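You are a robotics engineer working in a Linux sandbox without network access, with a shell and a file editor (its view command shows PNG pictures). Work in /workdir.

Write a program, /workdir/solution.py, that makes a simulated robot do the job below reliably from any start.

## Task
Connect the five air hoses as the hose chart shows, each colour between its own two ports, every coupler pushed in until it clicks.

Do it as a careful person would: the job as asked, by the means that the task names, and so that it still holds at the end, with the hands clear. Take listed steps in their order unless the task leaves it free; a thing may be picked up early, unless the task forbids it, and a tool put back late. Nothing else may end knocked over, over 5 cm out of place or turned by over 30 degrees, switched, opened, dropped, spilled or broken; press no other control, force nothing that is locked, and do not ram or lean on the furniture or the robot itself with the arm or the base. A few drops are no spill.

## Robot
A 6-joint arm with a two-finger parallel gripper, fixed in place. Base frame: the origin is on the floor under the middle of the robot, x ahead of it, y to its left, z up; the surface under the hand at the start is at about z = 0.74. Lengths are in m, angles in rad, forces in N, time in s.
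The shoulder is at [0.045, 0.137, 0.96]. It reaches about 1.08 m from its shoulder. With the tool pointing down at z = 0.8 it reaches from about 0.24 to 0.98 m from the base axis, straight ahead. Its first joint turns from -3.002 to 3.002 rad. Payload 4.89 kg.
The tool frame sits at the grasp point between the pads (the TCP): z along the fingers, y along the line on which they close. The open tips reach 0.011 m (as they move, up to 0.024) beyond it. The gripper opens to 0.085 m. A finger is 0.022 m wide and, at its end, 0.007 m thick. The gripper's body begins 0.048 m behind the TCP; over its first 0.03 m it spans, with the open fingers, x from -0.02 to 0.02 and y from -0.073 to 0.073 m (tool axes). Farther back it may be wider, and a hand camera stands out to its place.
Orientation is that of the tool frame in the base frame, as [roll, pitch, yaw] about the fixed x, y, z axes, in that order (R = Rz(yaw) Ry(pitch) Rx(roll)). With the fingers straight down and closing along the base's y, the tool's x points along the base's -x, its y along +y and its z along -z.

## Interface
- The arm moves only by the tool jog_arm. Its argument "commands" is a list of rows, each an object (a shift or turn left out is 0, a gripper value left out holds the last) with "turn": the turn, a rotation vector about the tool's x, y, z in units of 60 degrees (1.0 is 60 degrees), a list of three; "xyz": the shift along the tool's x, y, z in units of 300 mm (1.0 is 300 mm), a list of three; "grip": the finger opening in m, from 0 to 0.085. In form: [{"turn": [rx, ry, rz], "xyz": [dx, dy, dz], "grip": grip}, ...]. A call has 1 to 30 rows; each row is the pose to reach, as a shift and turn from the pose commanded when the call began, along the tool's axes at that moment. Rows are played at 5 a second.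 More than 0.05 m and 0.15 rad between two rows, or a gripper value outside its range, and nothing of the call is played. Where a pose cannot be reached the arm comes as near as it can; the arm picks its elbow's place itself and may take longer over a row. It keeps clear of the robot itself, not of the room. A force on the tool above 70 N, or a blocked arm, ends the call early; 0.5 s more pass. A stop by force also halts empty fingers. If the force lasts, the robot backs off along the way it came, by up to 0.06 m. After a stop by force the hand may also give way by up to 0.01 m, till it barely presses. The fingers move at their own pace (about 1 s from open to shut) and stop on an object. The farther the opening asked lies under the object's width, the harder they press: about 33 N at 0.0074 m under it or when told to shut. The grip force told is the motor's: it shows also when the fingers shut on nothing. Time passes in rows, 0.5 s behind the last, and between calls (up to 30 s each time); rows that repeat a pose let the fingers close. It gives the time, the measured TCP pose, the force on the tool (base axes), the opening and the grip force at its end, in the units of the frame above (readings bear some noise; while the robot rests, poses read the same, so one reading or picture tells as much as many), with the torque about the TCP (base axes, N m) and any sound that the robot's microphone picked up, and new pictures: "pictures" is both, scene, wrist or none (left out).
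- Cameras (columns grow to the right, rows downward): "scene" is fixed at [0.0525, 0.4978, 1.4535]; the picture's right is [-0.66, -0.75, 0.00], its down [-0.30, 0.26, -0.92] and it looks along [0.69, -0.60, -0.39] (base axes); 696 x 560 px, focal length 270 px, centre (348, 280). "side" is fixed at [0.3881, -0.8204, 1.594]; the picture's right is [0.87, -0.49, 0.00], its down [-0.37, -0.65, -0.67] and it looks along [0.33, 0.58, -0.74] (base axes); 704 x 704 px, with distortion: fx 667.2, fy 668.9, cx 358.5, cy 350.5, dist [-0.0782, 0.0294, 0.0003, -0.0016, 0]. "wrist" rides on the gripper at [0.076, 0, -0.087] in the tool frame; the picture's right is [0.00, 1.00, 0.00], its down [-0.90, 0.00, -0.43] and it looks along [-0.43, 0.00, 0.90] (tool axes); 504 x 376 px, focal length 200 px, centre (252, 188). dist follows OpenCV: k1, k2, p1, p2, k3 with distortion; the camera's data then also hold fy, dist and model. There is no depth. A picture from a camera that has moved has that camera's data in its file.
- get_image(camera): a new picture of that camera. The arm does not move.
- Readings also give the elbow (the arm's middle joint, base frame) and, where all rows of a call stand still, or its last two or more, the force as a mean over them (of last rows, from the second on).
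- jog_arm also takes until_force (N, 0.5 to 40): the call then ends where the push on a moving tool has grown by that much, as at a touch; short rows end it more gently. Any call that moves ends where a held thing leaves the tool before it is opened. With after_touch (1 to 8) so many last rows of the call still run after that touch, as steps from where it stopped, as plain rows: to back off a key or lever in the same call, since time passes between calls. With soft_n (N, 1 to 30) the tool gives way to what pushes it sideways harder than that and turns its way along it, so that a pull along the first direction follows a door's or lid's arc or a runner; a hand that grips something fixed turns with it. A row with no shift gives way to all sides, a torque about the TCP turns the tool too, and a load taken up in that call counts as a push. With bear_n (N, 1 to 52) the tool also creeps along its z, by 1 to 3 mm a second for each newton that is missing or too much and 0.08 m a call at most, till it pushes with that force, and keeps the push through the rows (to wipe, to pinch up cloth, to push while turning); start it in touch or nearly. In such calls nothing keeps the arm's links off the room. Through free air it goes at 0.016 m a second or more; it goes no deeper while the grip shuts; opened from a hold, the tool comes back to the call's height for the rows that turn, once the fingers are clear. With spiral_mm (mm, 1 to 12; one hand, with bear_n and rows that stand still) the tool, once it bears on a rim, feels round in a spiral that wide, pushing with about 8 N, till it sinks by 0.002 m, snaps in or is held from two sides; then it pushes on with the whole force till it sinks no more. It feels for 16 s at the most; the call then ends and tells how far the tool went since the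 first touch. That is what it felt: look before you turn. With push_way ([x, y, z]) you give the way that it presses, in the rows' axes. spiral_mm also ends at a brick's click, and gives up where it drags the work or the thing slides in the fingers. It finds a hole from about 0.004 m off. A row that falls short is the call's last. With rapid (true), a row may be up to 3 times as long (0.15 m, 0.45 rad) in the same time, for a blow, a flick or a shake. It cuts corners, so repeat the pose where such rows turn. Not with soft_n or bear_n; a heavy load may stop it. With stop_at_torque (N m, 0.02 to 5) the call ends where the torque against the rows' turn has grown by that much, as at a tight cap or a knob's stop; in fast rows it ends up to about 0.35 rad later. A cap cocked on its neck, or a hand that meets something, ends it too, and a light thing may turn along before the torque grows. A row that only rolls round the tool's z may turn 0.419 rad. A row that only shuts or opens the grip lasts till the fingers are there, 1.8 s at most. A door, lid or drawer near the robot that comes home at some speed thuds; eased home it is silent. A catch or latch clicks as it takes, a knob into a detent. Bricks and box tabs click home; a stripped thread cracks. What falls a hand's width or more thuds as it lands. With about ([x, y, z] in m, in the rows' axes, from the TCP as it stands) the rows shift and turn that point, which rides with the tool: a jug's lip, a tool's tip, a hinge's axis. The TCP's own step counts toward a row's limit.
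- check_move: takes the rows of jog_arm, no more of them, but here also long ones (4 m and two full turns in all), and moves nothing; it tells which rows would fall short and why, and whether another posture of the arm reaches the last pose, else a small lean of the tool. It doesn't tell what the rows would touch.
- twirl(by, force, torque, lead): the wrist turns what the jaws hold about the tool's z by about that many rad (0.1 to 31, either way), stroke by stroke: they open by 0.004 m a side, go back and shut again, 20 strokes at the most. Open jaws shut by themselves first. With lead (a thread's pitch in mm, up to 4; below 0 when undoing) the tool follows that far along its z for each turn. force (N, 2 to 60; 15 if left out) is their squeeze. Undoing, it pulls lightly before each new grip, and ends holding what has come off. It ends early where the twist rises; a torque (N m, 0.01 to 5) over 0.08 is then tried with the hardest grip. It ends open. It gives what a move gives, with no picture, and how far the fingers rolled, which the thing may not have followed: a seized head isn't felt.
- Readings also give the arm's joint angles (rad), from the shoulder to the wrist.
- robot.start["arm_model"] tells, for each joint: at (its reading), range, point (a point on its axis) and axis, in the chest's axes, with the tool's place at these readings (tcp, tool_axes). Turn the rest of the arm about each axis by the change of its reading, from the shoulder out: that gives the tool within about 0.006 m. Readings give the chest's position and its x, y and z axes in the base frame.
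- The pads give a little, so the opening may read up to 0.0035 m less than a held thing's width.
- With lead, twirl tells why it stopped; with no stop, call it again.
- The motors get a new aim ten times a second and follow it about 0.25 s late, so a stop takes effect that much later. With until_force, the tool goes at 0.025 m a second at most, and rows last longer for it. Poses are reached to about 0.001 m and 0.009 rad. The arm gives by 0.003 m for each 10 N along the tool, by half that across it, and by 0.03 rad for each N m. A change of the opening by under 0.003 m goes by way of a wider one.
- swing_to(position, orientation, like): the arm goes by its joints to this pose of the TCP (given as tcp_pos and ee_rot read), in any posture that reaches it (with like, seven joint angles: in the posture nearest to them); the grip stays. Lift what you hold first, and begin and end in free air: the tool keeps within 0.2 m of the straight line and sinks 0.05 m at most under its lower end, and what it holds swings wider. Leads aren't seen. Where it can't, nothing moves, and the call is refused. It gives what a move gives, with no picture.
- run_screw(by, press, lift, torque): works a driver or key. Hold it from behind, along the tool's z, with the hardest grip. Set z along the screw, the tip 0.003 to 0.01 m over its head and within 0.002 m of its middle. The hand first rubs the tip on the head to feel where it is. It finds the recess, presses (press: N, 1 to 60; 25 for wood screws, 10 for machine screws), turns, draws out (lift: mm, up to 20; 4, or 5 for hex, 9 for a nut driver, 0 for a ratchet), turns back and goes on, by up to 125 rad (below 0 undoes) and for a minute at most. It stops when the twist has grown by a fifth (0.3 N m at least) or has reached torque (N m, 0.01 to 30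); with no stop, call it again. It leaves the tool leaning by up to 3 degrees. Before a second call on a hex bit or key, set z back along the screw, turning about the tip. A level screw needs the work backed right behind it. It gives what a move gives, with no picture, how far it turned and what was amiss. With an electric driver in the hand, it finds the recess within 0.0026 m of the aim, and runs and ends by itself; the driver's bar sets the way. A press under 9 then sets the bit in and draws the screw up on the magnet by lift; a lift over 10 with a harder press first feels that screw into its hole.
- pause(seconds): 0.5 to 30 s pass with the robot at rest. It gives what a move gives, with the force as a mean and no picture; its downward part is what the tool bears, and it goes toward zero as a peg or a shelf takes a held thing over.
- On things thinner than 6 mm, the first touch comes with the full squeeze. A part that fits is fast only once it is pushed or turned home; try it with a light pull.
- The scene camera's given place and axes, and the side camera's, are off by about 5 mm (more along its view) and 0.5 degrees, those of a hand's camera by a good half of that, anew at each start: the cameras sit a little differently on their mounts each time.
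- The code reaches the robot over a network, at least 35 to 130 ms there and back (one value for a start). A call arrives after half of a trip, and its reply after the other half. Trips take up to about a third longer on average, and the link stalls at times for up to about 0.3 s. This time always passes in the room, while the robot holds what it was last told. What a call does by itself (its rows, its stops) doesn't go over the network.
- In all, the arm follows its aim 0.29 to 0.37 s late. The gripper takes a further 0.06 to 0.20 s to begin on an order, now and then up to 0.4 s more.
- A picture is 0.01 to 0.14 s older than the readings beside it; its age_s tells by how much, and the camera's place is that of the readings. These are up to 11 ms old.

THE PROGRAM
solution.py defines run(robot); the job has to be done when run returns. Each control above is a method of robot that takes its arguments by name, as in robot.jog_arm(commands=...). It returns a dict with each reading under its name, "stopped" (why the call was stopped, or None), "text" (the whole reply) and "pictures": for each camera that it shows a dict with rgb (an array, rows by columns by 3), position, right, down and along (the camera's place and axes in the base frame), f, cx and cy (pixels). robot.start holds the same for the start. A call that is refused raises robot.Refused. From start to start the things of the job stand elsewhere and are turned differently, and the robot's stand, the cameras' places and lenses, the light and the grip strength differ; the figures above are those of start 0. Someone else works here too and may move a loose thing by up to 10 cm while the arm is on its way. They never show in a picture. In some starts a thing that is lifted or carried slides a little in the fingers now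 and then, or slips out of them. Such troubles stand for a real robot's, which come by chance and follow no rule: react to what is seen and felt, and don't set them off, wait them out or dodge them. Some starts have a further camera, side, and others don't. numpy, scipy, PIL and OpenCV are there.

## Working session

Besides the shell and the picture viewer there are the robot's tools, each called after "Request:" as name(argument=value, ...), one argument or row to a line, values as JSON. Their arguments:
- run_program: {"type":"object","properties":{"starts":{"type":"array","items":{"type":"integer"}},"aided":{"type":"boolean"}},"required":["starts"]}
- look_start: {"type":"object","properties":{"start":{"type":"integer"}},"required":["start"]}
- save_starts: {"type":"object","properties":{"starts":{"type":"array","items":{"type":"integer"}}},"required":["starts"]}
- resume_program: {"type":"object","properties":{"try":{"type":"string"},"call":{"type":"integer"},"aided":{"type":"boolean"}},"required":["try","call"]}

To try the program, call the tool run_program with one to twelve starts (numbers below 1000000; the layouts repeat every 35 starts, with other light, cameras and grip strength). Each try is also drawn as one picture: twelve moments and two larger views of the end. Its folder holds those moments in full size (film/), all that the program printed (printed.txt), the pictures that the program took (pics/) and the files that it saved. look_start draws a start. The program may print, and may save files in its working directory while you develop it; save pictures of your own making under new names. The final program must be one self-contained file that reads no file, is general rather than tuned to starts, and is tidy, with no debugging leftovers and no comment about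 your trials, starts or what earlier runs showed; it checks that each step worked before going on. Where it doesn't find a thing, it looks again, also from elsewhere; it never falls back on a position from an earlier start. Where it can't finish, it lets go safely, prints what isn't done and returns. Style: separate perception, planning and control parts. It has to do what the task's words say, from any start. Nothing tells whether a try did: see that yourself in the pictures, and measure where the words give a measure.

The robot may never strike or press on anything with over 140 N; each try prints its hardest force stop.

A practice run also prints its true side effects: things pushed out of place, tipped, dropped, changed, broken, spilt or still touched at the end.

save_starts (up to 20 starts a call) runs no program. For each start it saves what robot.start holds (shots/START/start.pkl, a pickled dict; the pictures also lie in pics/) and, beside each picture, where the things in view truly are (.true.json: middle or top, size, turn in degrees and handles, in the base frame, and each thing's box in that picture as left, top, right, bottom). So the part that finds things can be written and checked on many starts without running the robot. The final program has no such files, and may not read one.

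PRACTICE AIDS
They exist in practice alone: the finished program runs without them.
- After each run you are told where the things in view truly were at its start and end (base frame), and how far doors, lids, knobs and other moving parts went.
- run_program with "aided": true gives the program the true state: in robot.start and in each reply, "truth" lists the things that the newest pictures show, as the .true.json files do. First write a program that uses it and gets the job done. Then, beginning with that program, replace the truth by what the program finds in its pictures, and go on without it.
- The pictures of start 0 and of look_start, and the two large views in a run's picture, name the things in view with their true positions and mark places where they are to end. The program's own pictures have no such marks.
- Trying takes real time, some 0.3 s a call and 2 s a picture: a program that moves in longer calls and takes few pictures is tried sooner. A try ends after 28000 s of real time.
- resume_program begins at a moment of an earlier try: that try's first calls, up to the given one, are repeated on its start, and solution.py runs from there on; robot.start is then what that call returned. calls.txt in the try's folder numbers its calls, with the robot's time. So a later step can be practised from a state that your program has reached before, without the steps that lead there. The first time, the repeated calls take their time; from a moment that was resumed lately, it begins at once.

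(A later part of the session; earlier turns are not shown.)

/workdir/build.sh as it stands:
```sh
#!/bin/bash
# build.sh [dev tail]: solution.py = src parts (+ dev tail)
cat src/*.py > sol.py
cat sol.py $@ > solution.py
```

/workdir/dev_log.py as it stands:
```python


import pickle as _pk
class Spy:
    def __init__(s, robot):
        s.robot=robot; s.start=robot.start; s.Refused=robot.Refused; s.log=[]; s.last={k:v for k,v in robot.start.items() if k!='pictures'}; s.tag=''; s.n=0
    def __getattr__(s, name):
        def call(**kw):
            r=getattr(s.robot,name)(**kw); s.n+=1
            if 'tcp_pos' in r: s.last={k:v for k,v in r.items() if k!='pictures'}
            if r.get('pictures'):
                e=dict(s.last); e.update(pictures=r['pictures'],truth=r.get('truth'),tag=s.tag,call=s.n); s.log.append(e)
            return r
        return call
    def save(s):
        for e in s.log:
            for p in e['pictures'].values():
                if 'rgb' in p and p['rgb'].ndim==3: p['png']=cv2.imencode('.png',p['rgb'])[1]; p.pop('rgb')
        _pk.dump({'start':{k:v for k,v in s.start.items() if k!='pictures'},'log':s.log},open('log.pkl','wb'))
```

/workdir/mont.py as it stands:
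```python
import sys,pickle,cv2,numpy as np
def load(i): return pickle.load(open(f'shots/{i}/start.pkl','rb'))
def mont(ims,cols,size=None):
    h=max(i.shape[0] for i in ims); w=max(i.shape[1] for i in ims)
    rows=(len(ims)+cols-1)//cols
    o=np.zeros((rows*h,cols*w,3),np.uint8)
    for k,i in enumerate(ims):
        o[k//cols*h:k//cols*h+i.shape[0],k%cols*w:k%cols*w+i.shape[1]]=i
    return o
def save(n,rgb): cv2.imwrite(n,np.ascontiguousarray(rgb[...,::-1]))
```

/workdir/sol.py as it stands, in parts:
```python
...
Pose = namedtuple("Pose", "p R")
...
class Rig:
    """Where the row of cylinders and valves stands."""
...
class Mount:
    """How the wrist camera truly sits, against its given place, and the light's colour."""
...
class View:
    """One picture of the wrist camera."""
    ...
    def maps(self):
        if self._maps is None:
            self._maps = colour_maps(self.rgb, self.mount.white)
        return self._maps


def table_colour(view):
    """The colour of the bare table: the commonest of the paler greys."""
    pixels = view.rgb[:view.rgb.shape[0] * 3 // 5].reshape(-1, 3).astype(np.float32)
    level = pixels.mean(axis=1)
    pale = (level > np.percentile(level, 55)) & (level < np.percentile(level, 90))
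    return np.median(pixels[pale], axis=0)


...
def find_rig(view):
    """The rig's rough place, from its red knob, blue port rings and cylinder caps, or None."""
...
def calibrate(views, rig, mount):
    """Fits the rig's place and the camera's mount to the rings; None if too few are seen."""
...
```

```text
area 0 [-0.0003 -0.001  -0.0007] None [-0.003 -0.007  0.   ] [-0.67 -0.2   0.16  0.65] [-0.67, 0.213, 0.0, 1.686, 2.096, 1.419, -0.658]
area 0 [ 0.0011  0.0018 -0.0001] None [-0.004 -0.005  0.003] [-0.21 -0.24  0.05  0.2 ] [-0.202, 0.099, 0.0, 1.831, 2.176, 1.52, -0.195]
area 0 [-0.0021 -0.0005 -0.0005] None [ 0.003 -0.008 -0.002] [-0.14  0.14 -0.02  0.14] [-0.14, 0.661, 0.0, 1.007, 1.525, 1.593, -0.134]
area 0 [ 0.0013  0.0019 -0.0013] None [-0.008 -0.006 -0.001] [-0.47  0.13 -0.07  0.47] [-0.471, 0.78, 0.0, 0.812, 1.464, 1.637, -0.464]
area 5 [-0.0002 -0.0006 -0.0007] None [-0.004 -0.003  0.001] [-0.74 -0.03 -0.08  0.73] [-0.747, 0.979, 0.0, 0.457, 1.459, 1.649, -0.742]
area 14 [ 0.0014 -0.0006 -0.0004] None [-0.003 -0.003  0.003] [-0.65 -0.17 -0.12  0.63] [-0.653, 1.028, 0.0, 0.387, 1.588, 1.688, -0.635]
area 7 [ 0.0012 -0.0015  0.001 ] None [-0.006 -0.006  0.006] [-0.41  0.05 -0.08  0.4 ] [-0.41, 1.014, 0.0, 0.377, 1.344, 1.655, -0.396]
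area 5 [0.     0.0013 0.0006] None [ 0.    -0.008 -0.002] [-0.13  0.12 -0.01  0.13] [-0.127, 0.979, 0.0, 0.436, 1.3, 1.58, -0.124]

start 14: the program ran to its end; ended at 62 s after 48 calls; force stops 0; side effects: none; picture: runs/006_start14/film.png
truly, at the start (base frame, m): blue hose middle [0.655, -0.062, 0.744]; blue coupler middle [0.631, 0.089, 0.747], turned -170.0 degrees; blue coupler middle [0.679, -0.214, 0.747], turned -170.0 degrees; red hose middle [0.856, -0.165, 0.743]; red coupler middle [0.876, 0.043, 0.747], turned 172.0 degrees; red coupler middle [0.835, -0.372, 0.747], turned 172.0 degrees; yellow hose middle [0.804, -0.294, 0.743]; yellow coupler middle [0.818, -0.002, 0.747], turned 174.0 degrees; yellow coupler middle [0.742, -0.579, 0.747], turned 160.0 degrees; green hose middle [0.598, -0.202, 0.744]; green coupler middle [0.589, -0.018, 0.747], turned -178.0 degrees; green coupler middle [0.606, -0.385, 0.747], turned -178.0 degrees; black hose middle [0.868, -0.387, 0.743]; black coupler middle [0.866, -0.188, 0.747], turned 178.0 degrees; black coupler middle [0.869, -0.585, 0.747], turned 179.0 degrees
truly, at the end (base frame, m): blue hose middle [0.655, -0.062, 0.744]; blue coupler middle [0.631, 0.089, 0.747], turned -170.0 degrees; blue coupler middle [0.679, -0.214, 0.747], turned -170.0 degrees; red hose middle [0.856, -0.165, 0.743]; red coupler middle [0.876, 0.043, 0.747], turned 172.0 degrees; red coupler middle [0.835, -0.372, 0.747], turned 172.0 degrees; yellow hose middle [0.804, -0.294, 0.743]; yellow coupler middle [0.818, -0.002, 0.747], turned 174.0 degrees; yellow coupler middle [0.742, -0.579, 0.747], turned 160.0 degrees; green hose middle [0.598, -0.202, 0.744]; green coupler middle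 [0.589, -0.018, 0.747], turned -178.0 degrees; green coupler middle [0.606, -0.385, 0.747], turned -178.0 degrees; black hose middle [0.868, -0.387, 0.743]; black coupler middle [0.866, -0.188, 0.747], turned 178.0 degrees; black coupler middle [0.869, -0.585, 0.747], turned 179.0 degrees; hose chart middle [1.072, -0.09, 0.873], turned -105.0 degrees
over 0 [-0.0005 -0.0009 -0.0003] None [-0.004 -0.003 -0.002] [-0.52  0.02 -0.01  0.52] [-0.522, 0.347, 0.0, 1.183, 1.51, 1.583, -0.522]
[0.73749702 0.11538761 0.74      ] -91.0
chart 0 [ 0.0008 -0.001   0.0007] None [-0.004 -0.003  0.   ] [-0.51 -0.79  0.36  0.36] [-0.51, 0.173, 0.0, 1.791, 2.756, 1.211, -0.358]
cal 0 [ 0.0014  0.0014 -0.0033] None [-0.006 -0.005  0.004] [-0.18 -0.09  0.01  0.18] [-0.18, 0.618, 0.0, 1.48, 2.192, 1.562, -0.18]
cal 0 [-0.002  -0.0012  0.0028] None [-0.001 -0.004 -0.001] [-0.42 -0.11 -0.29 -1.07] [-0.426, 0.602, 0.0, 1.47, 2.189, 1.859, 1.066]
cal 0 [ 0.0007  0.0006 -0.0006] None [-0.007 -0.003  0.001] [-0.7  -0.63  0.45  0.55] [-0.702, 0.543, 0.0, 1.974, 3.143, 1.122, -0.552]
cal 0 [-0.0029  0.0013  0.0002] None [-0.004 -0.008 -0.001] [-0.69 -0.03  0.02  0.69] [-0.693, 0.888, 0.0, 0.974, 1.895, 1.552, -0.693]
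cal 0 [ 0.0018 -0.0021  0.0004] None [-0.007 -0.005  0.   ] [-0.59  0.2   0.24  1.93] [-0.59, 0.716, 0.0, 1.194, 1.71, 1.328, -1.927]
(array([0.72740257, 0.11965372, 0.74023847]), np.float64(-89.97336658891031)) [ 0.00128407 -0.00104016 -0.0036939 ]
area 0 [ 0.0024 -0.0009 -0.0011] None [-0.007 -0.003  0.001] [-0.92 -0.16  0.19  0.9 ] [-0.916, 0.499, 0.0, 1.278, 1.932, 1.37, -0.906]
area 0 [-0.0004  0.0012 -0.0012] None [-0.005 -0.006  0.001] [-0.59 -0.21  0.13  0.57] [-0.585, 0.178, 0.0, 1.735, 2.129, 1.445, -0.572]
area 0 [ 0.0002  0.     -0.0016] None [-0.002 -0.005  0.001] [-0.1  -0.25  0.02  0.1 ] [-0.101, 0.134, 0.0, 1.798, 2.185, 1.555, -0.098]
area 0 [-0.0014 -0.0008  0.0018] None [-0.   -0.01 -0.  ] [-0.08  0.14 -0.01  0.08] [-0.077, 0.7, 0.0, 0.937, 1.494, 1.58, -0.075]
area 0 [0.0028 0.001  0.0012] None [-0.004 -0.004  0.002] [-0.42  0.13 -0.06  0.41] [-0.414, 0.763, 0.0, 0.834, 1.464, 1.63, -0.408]
area 3 [ 0.0004 -0.0008 -0.0002] None [-0.008 -0.005  0.008] [-0.7   0.03 -0.09  0.69] [-0.702, 1.002, 0.0, 0.407, 1.374, 1.656, -0.696]
area 13 [-0.0013 -0.0008  0.0013] None [-0.002 -0.006 -0.003] [-0.62 -0.14 -0.11  0.6 ] [-0.62, 0.976, 0.0, 0.476, 1.593, 1.679, -0.599]
area 7 [-0.0001 -0.0003 -0.0008] None [-0.001 -0.007 -0.001] [-0.37  0.05 -0.06  0.36] [-0.363, 0.969, 0.0, 0.468, 1.388, 1.644, -0.361]
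area 6 [ 0.0009  0.0011 -0.0001] None [-0.002 -0.005  0.002] [-0.08  0.09  0.01  0.08] [-0.08, 0.983, 0.0, 0.433, 1.321, 1.559, -0.082]

start 24: the program ran to its end; ended at 61 s after 48 calls; force stops 0; side effects: none; picture: runs/006_start24/film.png
truly, at the start (base frame, m): blue hose middle [0.522, -0.12, 0.744]; blue coupler middle [0.466, 0.023, 0.747], turned -164.0 degrees; blue coupler middle [0.577, -0.264, 0.747], turned -163.0 degrees; red hose middle [0.783, -0.11, 0.743]; red coupler middle [0.822, 0.094, 0.747], turned 168.0 degrees; red coupler middle [0.742, -0.315, 0.747], turned 167.0 degrees; yellow hose middle [0.695, -0.184, 0.743]; yellow coupler middle [0.686, 0.109, 0.747], turned 180.0 degrees; yellow coupler middle [0.701, -0.478, 0.747], turned -180.0 degrees; green hose middle [0.511, -0.244, 0.745]; green coupler middle [0.54, -0.063, 0.748], turned -107.0 degrees; green coupler middle [0.499, -0.427, 0.747], turned 176.0 degrees; black hose middle [0.765, -0.25, 0.745]; black coupler middle [0.731, -0.059, 0.748], turned -65.0 degrees; black coupler middle [0.756, -0.448, 0.747], turned 172.0 degrees
truly, at the end (base frame, m): blue hose middle [0.522, -0.12, 0.744]; blue coupler middle [0.466, 0.023, 0.747], turned -164.0 degrees; blue coupler middle [0.577, -0.264, 0.747], turned -163.0 degrees; red hose middle [0.783, -0.11, 0.743]; red coupler middle [0.822, 0.094, 0.747], turned 168.0 degrees; red coupler middle [0.742, -0.315, 0.747], turned 167.0 degrees; yellow hose middle [0.695, -0.184, 0.743]; yellow coupler middle [0.686, 0.109, 0.747], turned 180.0 degrees; yellow coupler middle [0.701, -0.478, 0.747], turned -180.0 degrees; green hose middle [0.511, -0.244, 0.745]; green coupler middle [0.54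, -0.063, 0.748], turned -107.0 degrees; green coupler middle [0.499, -0.427, 0.747], turned 176.0 degrees; black hose middle [0.765, -0.25, 0.745]; black coupler middle [0.731, -0.059, 0.748], turned -65.0 degrees; black coupler middle [0.756, -0.448, 0.747], turned 172.0 degrees; hose chart middle [0.984, -0.206, 0.873], turned -84.0 degrees
over 0 [-0.0015  0.0011 -0.0009] None [-0.003 -0.007 -0.001] [-0.52  0.02 -0.01  0.52] [-0.52, 0.346, 0.0, 1.189, 1.52, 1.581, -0.518]
[0.62962354 0.11940061 0.74      ] -90.0
chart 0 [ 0.0016 -0.0002  0.0007] None [-0.002 -0.003 -0.   ] [-0.64 -0.75  0.46  0.45] [-0.63, -0.073, 0.0, 2.033, 2.7, 1.119, -0.449]
cal 0 [ 0.0003 -0.0026 -0.0011] None [-0.001 -0.007 -0.001] [-0.21 -0.09  0.02  0.21] [-0.218, 0.403, 0.0, 1.824, 2.318, 1.55, -0.223]
cal 0 [ 0.0009  0.0019 -0.0001] None [-0.005 -0.009  0.003] [-0.49 -0.14 -0.28 -0.99] [-0.49, 0.405, 0.0, 1.803, 2.347, 1.841, 0.998]
cal 0 [-0.0013  0.0012  0.0008] None [-0.005 -0.006 -0.001] [-0.85 -0.55  0.54  0.69] [-0.846, 0.375, 0.0, 2.243, 3.168, 1.042, -0.7]
cal 0 [-0.0007 -0.0005  0.003 ] None [-0.003 -0.006  0.   ] [-0.77 -0.02  0.02  0.77] [-0.777, 0.689, 0.0, 1.326, 2.039, 1.545, -0.775]
cal 0 [ 0.0004 -0.0006 -0.0032] None [-0.005 -0.004  0.002] [-0.67  0.23  0.22  2.01] [-0.667, 0.51, 0.0, 1.543, 1.827, 1.351, -2.005]
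(array([0.62633919, 0.12050302, 0.73966397]), np.float64(-89.97855791032188)) [ 0.00062218 -0.00013529 -0.00225076]
area 0 [ 0.0004 -0.001   0.0005] None [-0.009 -0.004 -0.   ] [-1.04 -0.13  0.21  1.03] [-1.042, 0.33, 0.0, 1.511, 1.969, 1.354, -1.033]
area 0 [ 0.0023  0.0012 -0.0027] None [-0.005 -0.005 -0.   ] [-0.71 -0.19  0.16  0.7 ] [-0.707, -0.04, 0.0, 1.969, 2.122, 1.41, -0.689]
area 0 [-0.0012 -0.0004  0.0013] None [-0.001 -0.009 -0.001] [-0.13 -0.25  0.03  0.13] [-0.129, -0.126, 0.0, 2.046, 2.164, 1.546, -0.12]
area 0 [ 0.0015  0.0015 -0.002 ] None [-0.003 -0.008  0.004] [-0.08  0.15 -0.01  0.08] [-0.079, 0.442, 0.0, 1.36, 1.653, 1.587, -0.082]
area 0 [0.0008 0.0012 0.0026] None [-0.003 -0.004 -0.   ] [-0.47  0.13 -0.07  0.47] [-0.471, 0.487, 0.0, 1.283, 1.641, 1.635, -0.463]
area 0 [-0.0006 -0.001  -0.0011] None [-0.005 -0.006  0.   ] [-0.77  0.1  -0.1   0.76] [-0.77, 0.819, 0.0, 0.749, 1.459, 1.677, -0.759]
area 7 [-0.0025 -0.0015  0.0021] None [-0.002 -0.007 -0.004] [-0.66  0.01 -0.14  0.65] [-0.665, 0.951, 0.0, 0.51, 1.452, 1.71, -0.651]
area 0 [0.0007 0.0002 0.0015] None [-0.003 -0.008  0.003] [-0.39  0.24 -0.1   0.38] [-0.386, 0.967, 0.0, 0.464, 1.194, 1.669, -0.375]
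area 0 [-0.0017 -0.0006 -0.0019] None [ 0.002 -0.005 -0.001] [-0.07  0.26 -0.02  0.06] [-0.068, 0.876, 0.0, 0.639, 1.26, 1.59, -0.066]

start 27: the program ran to its end; ended at 59 s after 48 calls; force stops 0; side effects: none; picture: runs/006_start27/film.png
truly, at the start (base frame, m): blue hose middle [0.654, -0.248, 0.744]; blue coupler middle [0.647, -0.095, 0.747], turned -177.0 degrees; blue coupler middle [0.661, -0.402, 0.747], turned -177.0 degrees; red hose middle [0.87, -0.199, 0.745]; red coupler middle [0.888, 0.008, 0.747], turned 172.0 degrees; red coupler middle [0.846, -0.406, 0.752], turned -157.0 degrees; yellow hose middle [0.829, -0.225, 0.743]; yellow coupler middle [0.849, 0.066, 0.747], turned 178.0 degrees; yellow coupler middle [0.799, -0.516, 0.747], turned -174.0 degrees; green hose middle [0.566, -0.348, 0.744]; green coupler middle [0.54, -0.166, 0.747], turned -173.0 degrees; green coupler middle [0.59, -0.53, 0.747], turned -173.0 degrees; black hose middle [0.822, -0.314, 0.745]; black coupler middle [0.763, -0.124, 0.747], turned -163.0 degrees; black coupler middle [0.886, -0.501, 0.747], turned -166.0 degrees
truly, at the end (base frame, m): blue hose middle [0.654, -0.248, 0.744]; blue coupler middle [0.647, -0.095, 0.747], turned -177.0 degrees; blue coupler middle [0.661, -0.402, 0.747], turned -177.0 degrees; red hose middle [0.87, -0.199, 0.745]; red coupler middle [0.888, 0.008, 0.747], turned 172.0 degrees; red coupler middle [0.846, -0.406, 0.752], turned -157.0 degrees; yellow hose middle [0.829, -0.225, 0.743]; yellow coupler middle [0.849, 0.066, 0.747], turned 178.0 degrees; yellow coupler middle [0.799, -0.516, 0.747], turned -174.0 degrees; green hose middle [0.566, -0.348, 0.744]; green coupler middle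 [0.54, -0.166, 0.747], turned -173.0 degrees; green coupler middle [0.59, -0.53, 0.747], turned -173.0 degrees; black hose middle [0.822, -0.314, 0.745]; black coupler middle [0.763, -0.124, 0.747], turned -163.0 degrees; black coupler middle [0.886, -0.501, 0.747], turned -166.0 degrees; hose chart middle [1.105, -0.264, 0.873], turned -83.0 degrees
over 0 [ 0.0009  0.0001 -0.0012] None [-0.003 -0.006  0.002] [-0.52  0.02 -0.01  0.52] [-0.518, 0.349, 0.0, 1.183, 1.517, 1.58, -0.518]
[0.72831193 0.06883144 0.74      ] -90.5
chart 0 [-0.0013  0.      0.0014] None [-0.    -0.007 -0.   ] [-0.6  -0.76  0.43  0.42] [-0.602, 0.18, 0.0, 1.773, 2.707, 1.134, -0.428]
cal 0 [ 0.0002 -0.0006 -0.0004] None [-0.003 -0.005  0.001] [-0.25 -0.09  0.02  0.25] [-0.255, 0.597, 0.0, 1.508, 2.201, 1.548, -0.25]
cal 0 [ 0.0013 -0.0003  0.0006] None [-0.005 -0.004  0.001] [-0.49 -0.14 -0.28 -1.  ] [-0.487, 0.625, 0.0, 1.443, 2.208, 1.852, 0.995]
cal 0 [0.0002 0.0007 0.0001] None [-0.004 -0.005 -0.001] [-0.78 -0.59  0.49  0.62] [-0.775, 0.56, 0.0, 1.927, 3.082, 1.08, -0.62]
cal 0 [-0.0002  0.0005 -0.0004] None [-0.002 -0.006 -0.003] [-0.74 -0.03  0.02  0.74] [-0.738, 0.962, 0.0, 0.838, 1.824, 1.546, -0.742]
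cal 0 [ 0.0002 -0.0005  0.0012] None [-0.004 -0.005  0.001] [-0.64  0.22  0.23  1.99] [-0.644, 0.749, 0.0, 1.127, 1.658, 1.344, -1.983]
(array([0.72673705, 0.06914261, 0.73982098]), np.float64(-89.97137946991852)) [-0.0001571   0.00052239 -0.00354967]
area 0 [ 0.0001 -0.0009 -0.0015] None [-0.006 -0.003 -0.002] [-0.96 -0.15  0.2   0.95] [-0.963, 0.571, 0.0, 1.166, 1.883, 1.365, -0.948]
area 0 [-0.001   0.0003 -0.0005] None [-0.004 -0.005 -0.002] [-0.67 -0.2   0.15  0.65] [-0.667, 0.206, 0.0, 1.695, 2.103, 1.419, -0.651]
area 0 [ 0.0004 -0.0009  0.0003] None [-0.003 -0.003  0.002] [-0.2  -0.25  0.05  0.19] [-0.199, 0.101, 0.0, 1.829, 2.178, 1.529, -0.192]
area 0 [ 0.001   0.0012 -0.0004] None [-0.005 -0.008 -0.   ] [-0.14  0.14 -0.02  0.14] [-0.136, 0.677, 0.0, 0.981, 1.513, 1.59, -0.133]
area 0 [ 0.0002 -0.0008  0.0001] None [-0.006 -0.005  0.002] [-0.47  0.13 -0.06  0.47] [-0.475, 0.778, 0.0, 0.808, 1.456, 1.635, -0.468]
area 4 [ 0.0006  0.0011 -0.0004] None [-0.004 -0.003 -0.002] [-0.74 -0.   -0.09  0.73] [-0.744, 1.031, 0.0, 0.358, 1.391, 1.655, -0.74]
area 14 [-0.0001 -0.0001 -0.0004] None [-0.005 -0.006  0.002] [-0.65 -0.17 -0.12  0.64] [-0.654, 1.009, 0.0, 0.426, 1.606, 1.691, -0.635]
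area 7 [ 0.0007 -0.0009  0.0001] None [-0.004 -0.005 -0.   ] [-0.41  0.04 -0.08  0.4 ] [-0.414, 1.0, 0.0, 0.407, 1.363, 1.646, -0.405]
area 5 [ 0.0005 -0.0006  0.0004] None [ 0.001 -0.008 -0.002] [-0.13  0.12 -0.01  0.13] [-0.127, 0.993, 0.0, 0.412, 1.292, 1.583, -0.127]

start 29: the program ran to its end; ended at 63 s after 48 calls; force stops 0; side effects: none; picture: runs/006_start29/film.png
truly, at the start (base frame, m): blue hose middle [0.526, -0.244, 0.744]; blue coupler middle [0.545, -0.092, 0.747], turned 174.0 degrees; blue coupler middle [0.507, -0.396, 0.747], turned 174.0 degrees; red hose middle [0.77, -0.264, 0.746]; red coupler middle [0.801, -0.058, 0.747], turned 169.0 degrees; red coupler middle [0.739, -0.47, 0.747], turned -171.0 degrees; yellow hose middle [0.771, -0.341, 0.743]; yellow coupler middle [0.746, -0.048, 0.747], turned -178.0 degrees; yellow coupler middle [0.795, -0.633, 0.747], turned -174.0 degrees; green hose middle [0.544, -0.387, 0.744]; green coupler middle [0.558, -0.204, 0.747], turned 175.0 degrees; green coupler middle [0.527, -0.57, 0.747], turned 175.0 degrees; black hose middle [0.789, -0.337, 0.747]; black coupler middle [0.719, -0.152, 0.748], turned -25.0 degrees; black coupler middle [0.832, -0.529, 0.747], turned -179.0 degrees
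truly, at the end (base frame, m): blue hose middle [0.526, -0.244, 0.744]; blue coupler middle [0.545, -0.092, 0.747], turned 174.0 degrees; blue coupler middle [0.507, -0.396, 0.747], turned 174.0 degrees; red hose middle [0.77, -0.264, 0.746]; red coupler middle [0.801, -0.058, 0.747], turned 169.0 degrees; red coupler middle [0.739, -0.47, 0.747], turned -171.0 degrees; yellow hose middle [0.771, -0.341, 0.743]; yellow coupler middle [0.746, -0.048, 0.747], turned -178.0 degrees; yellow coupler middle [0.795, -0.633, 0.747], turned -174.0 degrees; green hose middle [0.544, -0.387, 0.744]; green coupler middle [0.558, -0.204, 0.747], turned 175.0 degrees; green coupler middle [0.527, -0.57, 0.747], turned 175.0 degrees; black hose middle [0.789, -0.337, 0.747]; black coupler middle [0.719, -0.152, 0.748], turned -25.0 degrees; black coupler middle [0.832, -0.529, 0.747], turned -179.0 degrees; hose chart middle [1.037, -0.357, 0.873], turned -92.0 degrees
over 0 [ 0.0001 -0.0006 -0.0002] None [-0.001 -0.005  0.002] [-0.52  0.02 -0.01  0.52] [-0.52, 0.349, 0.0, 1.18, 1.513, 1.583, -0.518]
[0.67654272 0.01763643 0.74      ] -89.5
chart 0 [ 0.001   0.0004 -0.0004] None [-0.006 -0.005  0.002] [-0.75 -0.69  0.55  0.55] [-0.747, 0.122, 0.0, 1.833, 2.646, 1.021, -0.546]
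cal 0 [-0.0011 -0.0001 -0.0011] None [-0.003 -0.005  0.001] [-0.36 -0.09  0.04  0.35] [-0.356, 0.504, 0.0, 1.662, 2.253, 1.536, -0.354]
cal 0 [ 0.0001 -0.0007  0.0013] None [-0.001 -0.009 -0.003] [-0.59 -0.17 -0.26 -0.89] [-0.59, 0.567, 0.0, 1.548, 2.286, 1.833, 0.89]
cal 0 [ 0.0001 -0.0002 -0.0003] None [-0.008 -0.003 -0.001] [-0.91 -0.51  0.58  0.76] [-0.909, 0.532, 0.0, 1.953, 3.004, 0.997, -0.754]
cal 0 [ 0.0008  0.001  -0.0012] None [-0.006 -0.004  0.   ] [-0.82 -0.02  0.03  0.82] [-0.82, 0.951, 0.0, 0.855, 1.826, 1.541, -0.826]
cal 0 [ 0.     -0.0003  0.0018] None [-0.003 -0.006 -0.001] [-0.73  0.25  0.2   2.08] [-0.733, 0.723, 0.0, 1.168, 1.641, 1.365, -2.079]
(array([0.6771044 , 0.02045265, 0.73963397]), np.float64(-90.00999540279935)) [ 0.00062668 -0.00121058  0.00233007]
area 0 [ 0.0008  0.0003 -0.0009] None [-0.008 -0.002  0.003] [-1.05 -0.12  0.22  1.04] [-1.051, 0.602, 0.0, 1.105, 1.822, 1.351, -1.04]
area 0 [0.0007 0.0009 0.0011] None [-0.006 -0.005  0.001] [-0.8  -0.17  0.18  0.79] [-0.796, 0.171, 0.0, 1.726, 2.073, 1.391, -0.782]
area 0 [-0.001  -0.0006 -0.0002] None [-0.003 -0.006 -0.   ] [-0.34 -0.23  0.09  0.33] [-0.342, -0.026, 0.0, 1.955, 2.159, 1.485, -0.33]
area 0 [-0.0013  0.0005  0.0004] None [-0.002 -0.009 -0.   ] [-0.22  0.14 -0.03  0.22] [-0.22, 0.534, 0.0, 1.211, 1.604, 1.606, -0.222]
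area 0 [ 0.0006 -0.0004 -0.0012] None [-0.005 -0.007 -0.001] [-0.56  0.12 -0.07  0.56] [-0.564, 0.698, 0.0, 0.953, 1.529, 1.642, -0.555]
area 4 [-0.0002 -0.0001 -0.0003] None [-0.007 -0.001  0.003] [-0.82 -0.01 -0.09  0.81] [-0.817, 1.019, 0.0, 0.379, 1.403, 1.663, -0.812]
area 13 [-0.0002  0.      0.0008] None [-0.006 -0.006 -0.001] [-0.71 -0.15 -0.13  0.7 ] [-0.716, 1.026, 0.0, 0.389, 1.571, 1.702, -0.693]
area 5 [ 0.0008 -0.001  -0.0012] None [-0.005 -0.003  0.005] [-0.48  0.09 -0.1   0.47] [-0.478, 0.993, 0.0, 0.422, 1.319, 1.672, -0.463]
area 2 [-0.0015 -0.0006  0.    ] None [-0.    -0.008 -0.002] [-0.18  0.2  -0.04  0.18] [-0.185, 0.941, 0.0, 0.51, 1.255, 1.611, -0.182]

start 30: the program ran to its end; ended at 63 s after 48 calls; force stops 0; side effects: none; picture: runs/006_start30/film.png
truly, at the start (base frame, m): blue hose middle [0.566, -0.12, 0.744]; blue coupler middle [0.539, 0.031, 0.747], turned -169.0 degrees; blue coupler middle [0.593, -0.271, 0.747], turned -169.0 degrees; red hose middle [0.817, -0.132, 0.743]; red coupler middle [0.814, 0.076, 0.747], turned 174.0 degrees; red coupler middle [0.831, -0.341, 0.747], turned -179.0 degrees; yellow hose middle [0.766, -0.267, 0.746]; yellow coupler middle [0.76, 0.022, 0.747], turned 177.0 degrees; yellow coupler middle [0.834, -0.549, 0.747], turned 16.0 degrees; green hose middle [0.616, -0.226, 0.744]; green coupler middle [0.618, -0.043, 0.747], turned 179.0 degrees; green coupler middle [0.612, -0.41, 0.747], turned 179.0 degrees; black hose middle [0.757, -0.334, 0.754]; black coupler middle [0.687, -0.162, 0.803], turned 125.0 degrees; black coupler middle [0.791, -0.527, 0.747], turned -87.0 degrees
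truly, at the end (base frame, m): blue hose middle [0.566, -0.12, 0.744]; blue coupler middle [0.539, 0.031, 0.747], turned -169.0 degrees; blue coupler middle [0.593, -0.271, 0.747], turned -169.0 degrees; red hose middle [0.817, -0.132, 0.743]; red coupler middle [0.814, 0.076, 0.747], turned 174.0 degrees; red coupler middle [0.831, -0.341, 0.747], turned -179.0 degrees; yellow hose middle [0.766, -0.267, 0.746]; yellow coupler middle [0.76, 0.022, 0.747], turned 177.0 degrees; yellow coupler middle [0.834, -0.549, 0.747], turned 16.0 degrees; green hose middle [0.616, -0.226, 0.744]; green coupler middle [0.618, -0.043, 0.747], turned 179.0 degrees; green coupler middle [0.612, -0.41, 0.747], turned 179.0 degrees; black hose middle [0.757, -0.334, 0.754]; black coupler middle [0.687, -0.162, 0.803], turned 125.0 degrees; black coupler middle [0.791, -0.527, 0.747], turned -87.0 degrees; hose chart middle [0.978, -0.168, 0.873], turned -94.0 degrees
over 0 [ 0.0003 -0.0004  0.    ] None [-0.004 -0.007  0.002] [-0.52  0.02 -0.01  0.52] [-0.518, 0.349, 0.0, 1.18, 1.513, 1.583, -0.515]
[0.67313827 0.17441084 0.74      ] -89.5
chart 0 [ 0.0009 -0.0011 -0.0006] None [-0.004 -0.004  0.002] [-0.47 -0.8   0.35  0.32] [-0.469, 0.014, 0.0, 1.967, 2.777, 1.216, -0.323]
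cal 0 [-0.0012  0.0041  0.0045] None [ 0.004 -0.007 -0.001] [-0.11 -0.09  0.01  0.11] [-0.103, 0.485, 0.0, 1.677, 2.26, 1.56, -0.105]
cal 0 [ 0.0016 -0.0027 -0.0042] None [-0.007 -0.003  0.003] [-0.38 -0.11 -0.29 -1.11] [-0.379, 0.476, 0.0, 1.691, 2.276, 1.857, 1.108]
cal 0 [-0.0025  0.0016  0.0004] None [-0.003 -0.007 -0.001] [-0.69 -0.62  0.46  0.54] [-0.691, 0.421, 0.0, 2.192, 3.232, 1.117, -0.543]
cal 0 [-0.003   0.0014 -0.0001] None [-0.004 -0.007 -0.001] [-0.67 -0.03  0.02  0.67] [-0.675, 0.712, 0.0, 1.295, 2.037, 1.55, -0.675]
cal 0 [ 0.0033 -0.0009  0.0011] None [-0.005 -0.005  0.001] [-0.56  0.2   0.24  1.9 ] [-0.555, 0.559, 0.0, 1.457, 1.812, 1.33, -1.897]
(array([0.67673674, 0.16944277, 0.74023716]), np.float64(-89.99311028266084)) [-0.0029295   0.00151551 -0.00680563]
area 0 [ 0.0003 -0.0004 -0.0035] None [-0.005 -0.003  0.002] [-0.93 -0.15  0.2   0.91] [-0.927, 0.325, 0.0, 1.536, 2.012, 1.367, -0.915]
area 0 [-0.0014  0.0001  0.0005] None [-0.002 -0.007  0.004] [-0.56 -0.21  0.13  0.54] [-0.559, 0.014, 0.0, 1.909, 2.133, 1.442, -0.548]
area 0 [ 0.0024 -0.0001  0.0022] None [-0.    -0.008 -0.   ] [-0.   -0.25  0.    0.  ] [-0.002, 0.017, 0.0, 1.913, 2.183, 1.567, 0.005]
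area 0 [ 0.0017  0.0006 -0.0014] None [-0.002 -0.007  0.002] [ 0.    0.14 -0.   -0.  ] [0.003, 0.565, 0.0, 1.168, 1.59, 1.574, 0.003]
area 0 [ 0.0022 -0.001   0.0021] None [-0.002 -0.006  0.001] [-0.37  0.13 -0.05  0.37] [-0.372, 0.571, 0.0, 1.15, 1.59, 1.625, -0.368]
area 0 [-0.0013  0.0034  0.0008] None [-0.003 -0.008 -0.002] [-0.68  0.11 -0.09  0.67] [-0.675, 0.846, 0.0, 0.689, 1.421, 1.658, -0.674]
area 8 [-0.0014 -0.0014  0.0006] None [-0.003 -0.004 -0.002] [-0.58 -0.   -0.12  0.57] [-0.586, 0.977, 0.0, 0.459, 1.436, 1.693, -0.572]
area 2 [-0.0016  0.0005 -0.0016] None [ 0.001 -0.005  0.   ] [-0.31  0.19 -0.07  0.3 ] [-0.309, 0.993, 0.0, 0.417, 1.218, 1.644, -0.298]
area 2 [-0.0013 -0.0029 -0.0014] None [ 0.001 -0.006 -0.004] [-0.    0.2   0.01  0.  ] [-0.007, 0.976, 0.0, 0.449, 1.225, 1.564, -0.007]

start 32: the program ran to its end; ended at 61 s after 48 calls; force stops 0; side effects: none; picture: runs/006_start32/film.png
truly, at the start (base frame, m): blue hose middle [0.563, -0.141, 0.744]; blue coupler middle [0.556, 0.013, 0.747], turned -178.0 degrees; blue coupler middle [0.568, -0.294, 0.747], turned -179.0 degrees; red hose middle [0.862, -0.049, 0.744]; red coupler middle [0.893, 0.158, 0.747], turned 159.0 degrees; red coupler middle [0.828, -0.254, 0.753], turned 151.0 degrees; yellow hose middle [0.826, -0.15, 0.743]; yellow coupler middle [0.799, 0.142, 0.747], turned 180.0 degrees; yellow coupler middle [0.849, -0.443, 0.747], turned 177.0 degrees; green hose middle [0.586, -0.238, 0.744]; green coupler middle [0.617, -0.057, 0.747], turned 170.0 degrees; green coupler middle [0.554, -0.419, 0.747], turned 170.0 degrees; black hose middle [0.81, -0.166, 0.743]; black coupler middle [0.784, 0.031, 0.747], turned -176.0 degrees; black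 coupler middle [0.82, -0.364, 0.747], turned 173.0 degrees
truly, at the end (base frame, m): blue hose middle [0.563, -0.141, 0.744]; blue coupler middle [0.556, 0.013, 0.747], turned -178.0 degrees; blue coupler middle [0.568, -0.294, 0.747], turned -179.0 degrees; red hose middle [0.862, -0.049, 0.744]; red coupler middle [0.893, 0.158, 0.747], turned 159.0 degrees; red coupler middle [0.828, -0.254, 0.753], turned 151.0 degrees; yellow hose middle [0.826, -0.15, 0.743]; yellow coupler middle [0.799, 0.142, 0.747], turned 180.0 degrees; yellow coupler middle [0.849, -0.443, 0.747], turned 177.0 degrees; green hose middle [0.586, -0.238, 0.744]; green coupler middle [0.617, -0.057, 0.747], turned 170.0 degrees; green coupler middle [0.554, -0.419, 0.747], turned 170.0 degrees; black hose middle [0.81, -0.166, 0.743]; black coupler middle [0.784, 0.031, 0.747], turned -176.0 degrees; black coupler middle [0.82, -0.364, 0.747], turned 173.0 degrees; hose chart middle [1.004, -0.265, 0.873], turned -89.0 degrees
over 0 [-0.001  -0.0017  0.0013] None [ 0.    -0.007 -0.003] [-0.52  0.02 -0.01  0.52] [-0.524, 0.346, 0.0, 1.183, 1.515, 1.58, -0.52]
[0.73264695 0.16593654 0.74      ] -90.0
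chart 0 [ 0.0005  0.0018 -0.0024] None [-0.005 -0.007 -0.001] [-0.43 -0.81  0.32  0.29] [-0.428, 0.155, 0.0, 1.82, 2.782, 1.251, -0.291]
cal 0 [ 0.0022 -0.0005  0.0015] None [-0.001 -0.008  0.001] [-0.11 -0.09  0.01  0.11] [-0.113, 0.614, 0.0, 1.473, 2.18, 1.562, -0.115]
cal 0 [-0.0032  0.0003  0.0001] None [ 0.002 -0.005 -0.002] [-0.36 -0.1  -0.29 -1.13] [-0.36, 0.576, 0.0, 1.513, 2.189, 1.859, 1.136]
cal 0 [ 0.0009  0.0008 -0.001 ] None [-0.005 -0.005 -0.001] [-0.63 -0.64  0.42  0.49] [-0.628, 0.52, 0.0, 2.019, 3.182, 1.164, -0.497]
cal 0 [ 0.0004 -0.0006 -0.0001] None [-0.003 -0.004 -0.001] [-0.64 -0.03  0.02  0.64] [-0.642, 0.852, 0.0, 1.044, 1.918, 1.545, -0.646]
cal 0 [-0.0013 -0.0001 -0.0002] None [-0.001 -0.006 -0.003] [-0.53  0.2   0.25  1.87] [-0.529, 0.675, 0.0, 1.271, 1.752, 1.319, -1.871]
(array([0.72731769, 0.1705842 , 0.7398921 ]), np.float64(-89.99625667058883)) [ 0.00142706 -0.00150433 -0.00706565]
area 0 [-0.0003  0.002   0.0004] None [-0.004 -0.006  0.   ] [-0.87 -0.16  0.19  0.85] [-0.866, 0.428, 0.0, 1.384, 1.979, 1.379, -0.845]
area 0 [0.0002 0.0016 0.0014] None [-0.005 -0.005  0.001] [-0.51 -0.22  0.12  0.5 ] [-0.51, 0.152, 0.0, 1.758, 2.126, 1.456, -0.494]
area 0 [-0.0003 -0.0018 -0.0005] None [ 0.001 -0.008 -0.   ] [-0.02 -0.25  0.    0.02] [-0.019, 0.143, 0.0, 1.784, 2.178, 1.567, -0.021]
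area 0 [-0.001   0.0013 -0.0008] None [ 0.001 -0.007  0.001] [-0.01  0.15 -0.    0.01] [-0.009, 0.714, 0.0, 0.92, 1.489, 1.573, -0.01]
area 0 [ 0.0027 -0.0009 -0.0019] None [-0.007 -0.007  0.005] [-0.36  0.14 -0.05  0.35] [-0.36, 0.733, 0.0, 0.89, 1.489, 1.614, -0.358]
area 2 [-0.0022  0.0004 -0.0009] None [-0.005 -0.005 -0.001] [-0.65  0.06 -0.08  0.64] [-0.653, 0.958, 0.0, 0.49, 1.379, 1.649, -0.644]
area 12 [-0.0005 -0.0001  0.001 ] None [-0.006 -0.003  0.   ] [-0.57 -0.11 -0.1   0.55] [-0.569, 0.965, 0.0, 0.49, 1.56, 1.677, -0.559]
area 6 [ 0.0015 -0.0022 -0.0001] None [-0.001 -0.006 -0.001] [-0.31  0.08 -0.05  0.3 ] [-0.312, 1.005, 0.0, 0.393, 1.323, 1.625, -0.3]
area 6 [-0.0003  0.0018 -0.0008] None [-0.    -0.009  0.005] [-0.03  0.09  0.02  0.03] [-0.023, 0.993, 0.0, 0.414, 1.311, 1.552, -0.031]

start 34: the program ran to its end; ended at 63 s after 48 calls; force stops 0; side effects: none; picture: runs/006_start34/film.png
truly, at the start (base frame, m): blue hose middle [0.611, -0.086, 0.744]; blue coupler middle [0.564, 0.06, 0.747], turned -164.0 degrees; blue coupler middle [0.668, -0.228, 0.747], turned -155.0 degrees; red hose middle [0.871, -0.053, 0.743]; red coupler middle [0.887, 0.155, 0.747], turned 173.0 degrees; red coupler middle [0.853, -0.261, 0.747], turned 173.0 degrees; yellow hose middle [0.814, -0.188, 0.743]; yellow coupler middle [0.819, 0.105, 0.747], turned 177.0 degrees; yellow coupler middle [0.808, -0.482, 0.747], turned 177.0 degrees; green hose middle [0.64, -0.306, 0.744]; green coupler middle [0.56, -0.142, 0.747], turned -153.0 degrees; green coupler middle [0.695, -0.481, 0.747], turned -170.0 degrees; black hose middle [0.92, -0.208, 0.743]; black coupler middle [0.928, -0.009, 0.747], turned 175.0 degrees; black coupler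 middle [0.91, -0.406, 0.747], turned 176.0 degrees
truly, at the end (base frame, m): blue hose middle [0.611, -0.086, 0.744]; blue coupler middle [0.564, 0.06, 0.747], turned -164.0 degrees; blue coupler middle [0.668, -0.228, 0.747], turned -155.0 degrees; red hose middle [0.871, -0.053, 0.743]; red coupler middle [0.887, 0.155, 0.747], turned 173.0 degrees; red coupler middle [0.853, -0.261, 0.747], turned 173.0 degrees; yellow hose middle [0.814, -0.188, 0.743]; yellow coupler middle [0.819, 0.105, 0.747], turned 177.0 degrees; yellow coupler middle [0.808, -0.482, 0.747], turned 177.0 degrees; green hose middle [0.64, -0.306, 0.744]; green coupler middle [0.56, -0.142, 0.747], turned -153.0 degrees; green coupler middle [0.695, -0.481, 0.747], turned -170.0 degrees; black hose middle [0.92, -0.208, 0.743]; black coupler middle [0.928, -0.009, 0.747], turned 175.0 degrees; black coupler middle [0.91, -0.406, 0.747], turned 176.0 degrees; hose chart middle [1.082, -0.096, 0.873], turned -82.0 degrees
over 0 [ 0.0009 -0.0013  0.0003] None [-0.005 -0.005  0.002] [-0.52  0.02 -0.01  0.52] [-0.522, 0.354, 0.0, 1.173, 1.508, 1.583, -0.518]
[0.7200564  0.21674224 0.74      ] -89.5
chart 0 [-0.0026  0.0017  0.0001] None [-0.001 -0.012  0.001] [-0.35 -0.82  0.27  0.23] [-0.344, 0.112, 0.0, 1.864, 2.794, 1.307, -0.236]
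cal 0 [0.0027 0.0018 0.0003] None [ 0.002 -0.007  0.001] [-0.04 -0.09  0.01  0.04] [-0.04, 0.604, 0.0, 1.497, 2.199, 1.566, -0.038]
cal 0 [ 0.0003 -0.0017  0.0003] None [-0.002 -0.008  0.001] [-0.29 -0.09 -0.3  -1.2 ] [-0.293, 0.545, 0.0, 1.564, 2.194, 1.862, 1.197]
cal 0 [-0.0003 -0.0004 -0.0013] None [-0.004 -0.005  0.001] [-0.56 -0.66  0.38  0.43] [-0.565, 0.49, 0.0, 2.093, 3.245, 1.187, -0.436]
cal 0 [-0.0004  0.0003  0.0032] None [-0.002 -0.008 -0.005] [-0.59 -0.03  0.02  0.59] [-0.593, 0.771, 0.0, 1.182, 1.983, 1.553, -0.586]
cal 0 [-0.0011 -0.0002 -0.0018] None [-0.001 -0.005  0.001] [-0.47  0.18  0.26  1.81] [-0.471, 0.627, 0.0, 1.361, 1.803, 1.311, -1.812]
(array([0.72734154, 0.22058148, 0.73991278]), np.float64(-90.03365099855398)) [ 0.00293992  0.00237909 -0.00378943]
area 0 [ 0.0018  0.0003 -0.0006] None [-0.009 -0.005  0.   ] [-0.83 -0.17  0.19  0.81] [-0.822, 0.358, 0.0, 1.487, 2.011, 1.384, -0.812]
area 0 [ 0.0026 -0.0009  0.0001] None [-0.007 -0.004 -0.002] [-0.44 -0.22  0.11  0.43] [-0.438, 0.112, 0.0, 1.812, 2.15, 1.464, -0.424]
area 0 [-0.0019  0.001   0.0008] None [ 0.002 -0.007 -0.   ] [ 0.08 -0.25 -0.01 -0.07] [0.079, 0.147, 0.0, 1.775, 2.168, 1.588, 0.084]
area 0 [-0.0005 -0.0008  0.0011] None [-0.002 -0.008  0.001] [ 0.05  0.14  0.01 -0.05] [0.054, 0.707, 0.0, 0.929, 1.491, 1.564, 0.052]
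area 0 [0.0017 0.0029 0.0006] None [-0.005 -0.006 -0.001] [-0.3   0.14 -0.04  0.3 ] [-0.295, 0.677, 0.0, 0.981, 1.52, 1.613, -0.293]
area 0 [-0.0007 -0.0014 -0.001 ] None [-0.003 -0.008 -0.002] [-0.6   0.12 -0.08  0.6 ] [-0.606, 0.951, 0.0, 0.499, 1.332, 1.653, -0.602]
area 10 [ 0.0001 -0.0005  0.0002] None [-0.004 -0.005  0.003] [-0.53 -0.05 -0.1   0.51] [-0.527, 0.976, 0.0, 0.463, 1.485, 1.674, -0.513]
area 5 [ 0.0006 -0.0008  0.    ] None [-0.003 -0.008 -0.   ] [-0.26  0.11 -0.05  0.25] [-0.258, 0.993, 0.0, 0.412, 1.295, 1.618, -0.251]
area 6 [-0.0019  0.0026 -0.0006] None [ 0.    -0.009 -0.002] [ 0.03  0.1   0.04 -0.02] [0.033, 0.965, 0.0, 0.466, 1.335, 1.534, 0.026]
```

```bash
cd /workdir
cat > dl.py <<'E'
from sol import *
import pickle,time,os,sys
from mont import mont,save
def load(path):
    D=pickle.load(open(path+'/log.pkl','rb')); m=Mount(); V=[]
    for e in D['log']:
        if 'wrist' not in e['pictures']: continue
        p=e['pictures']['wrist']; p['rgb']=cv2.imdecode(p['png'],1)
        v=View(p,Pose(np.array(e['tcp_pos']),Rotation.from_euler('xyz',e['ee_rot']).as_matrix()),e['opening'],m); v.tag=e['tag']; v.truth=e.get('truth'); v.e=e; V.append(v)
    m.white=table_colour(V[0])
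    if os.path.exists(path+'/cal.pkl'): o,y,m.shift,m.twist=pickle.load(open(path+'/cal.pkl','rb')); rig=Rig(o,y)
    else:
        rig=calibrate(V[2:7],find_rig(V[0]),m); pickle.dump((rig.origin,rig.yaw,m.shift,m.twist),open(path+'/cal.pkl','wb'))
    return D,V,rig,m
SURVEY=[f'runs/006_start{s}' for s in (4,10,12,14,24,27,29,30,32,34)]
def truth(V):
    T={}
    for v in V:
        for t in v.truth or []: T[t['name'],tuple(t['centre'])]=t
    return list(T.values())
def paint(v):
    o=np.full(v.rgb.shape,255.)
    for k,c in dict(black=(0,0,0),navy=(120,0,160),blue=(0,120,255),red=(255,0,0),green=(0,200,0),gold=(255,200,0)).items():
        a=v.maps[k][...,None]; o=o*(1-a)+a*np.array(c)
    return o.astype(np.uint8)
E
python3 -c "
from dl import *
ims=[]
for p,k in zip(SURVEY,(1,1,14,11,14,1,14,4,13,14)):
    D,V,rig,m=load(p); ims+=[V[k].rgb,paint(V[k])]
save('v/a.png',mont(ims[:16],4))
"
```

```text
(no output)
```

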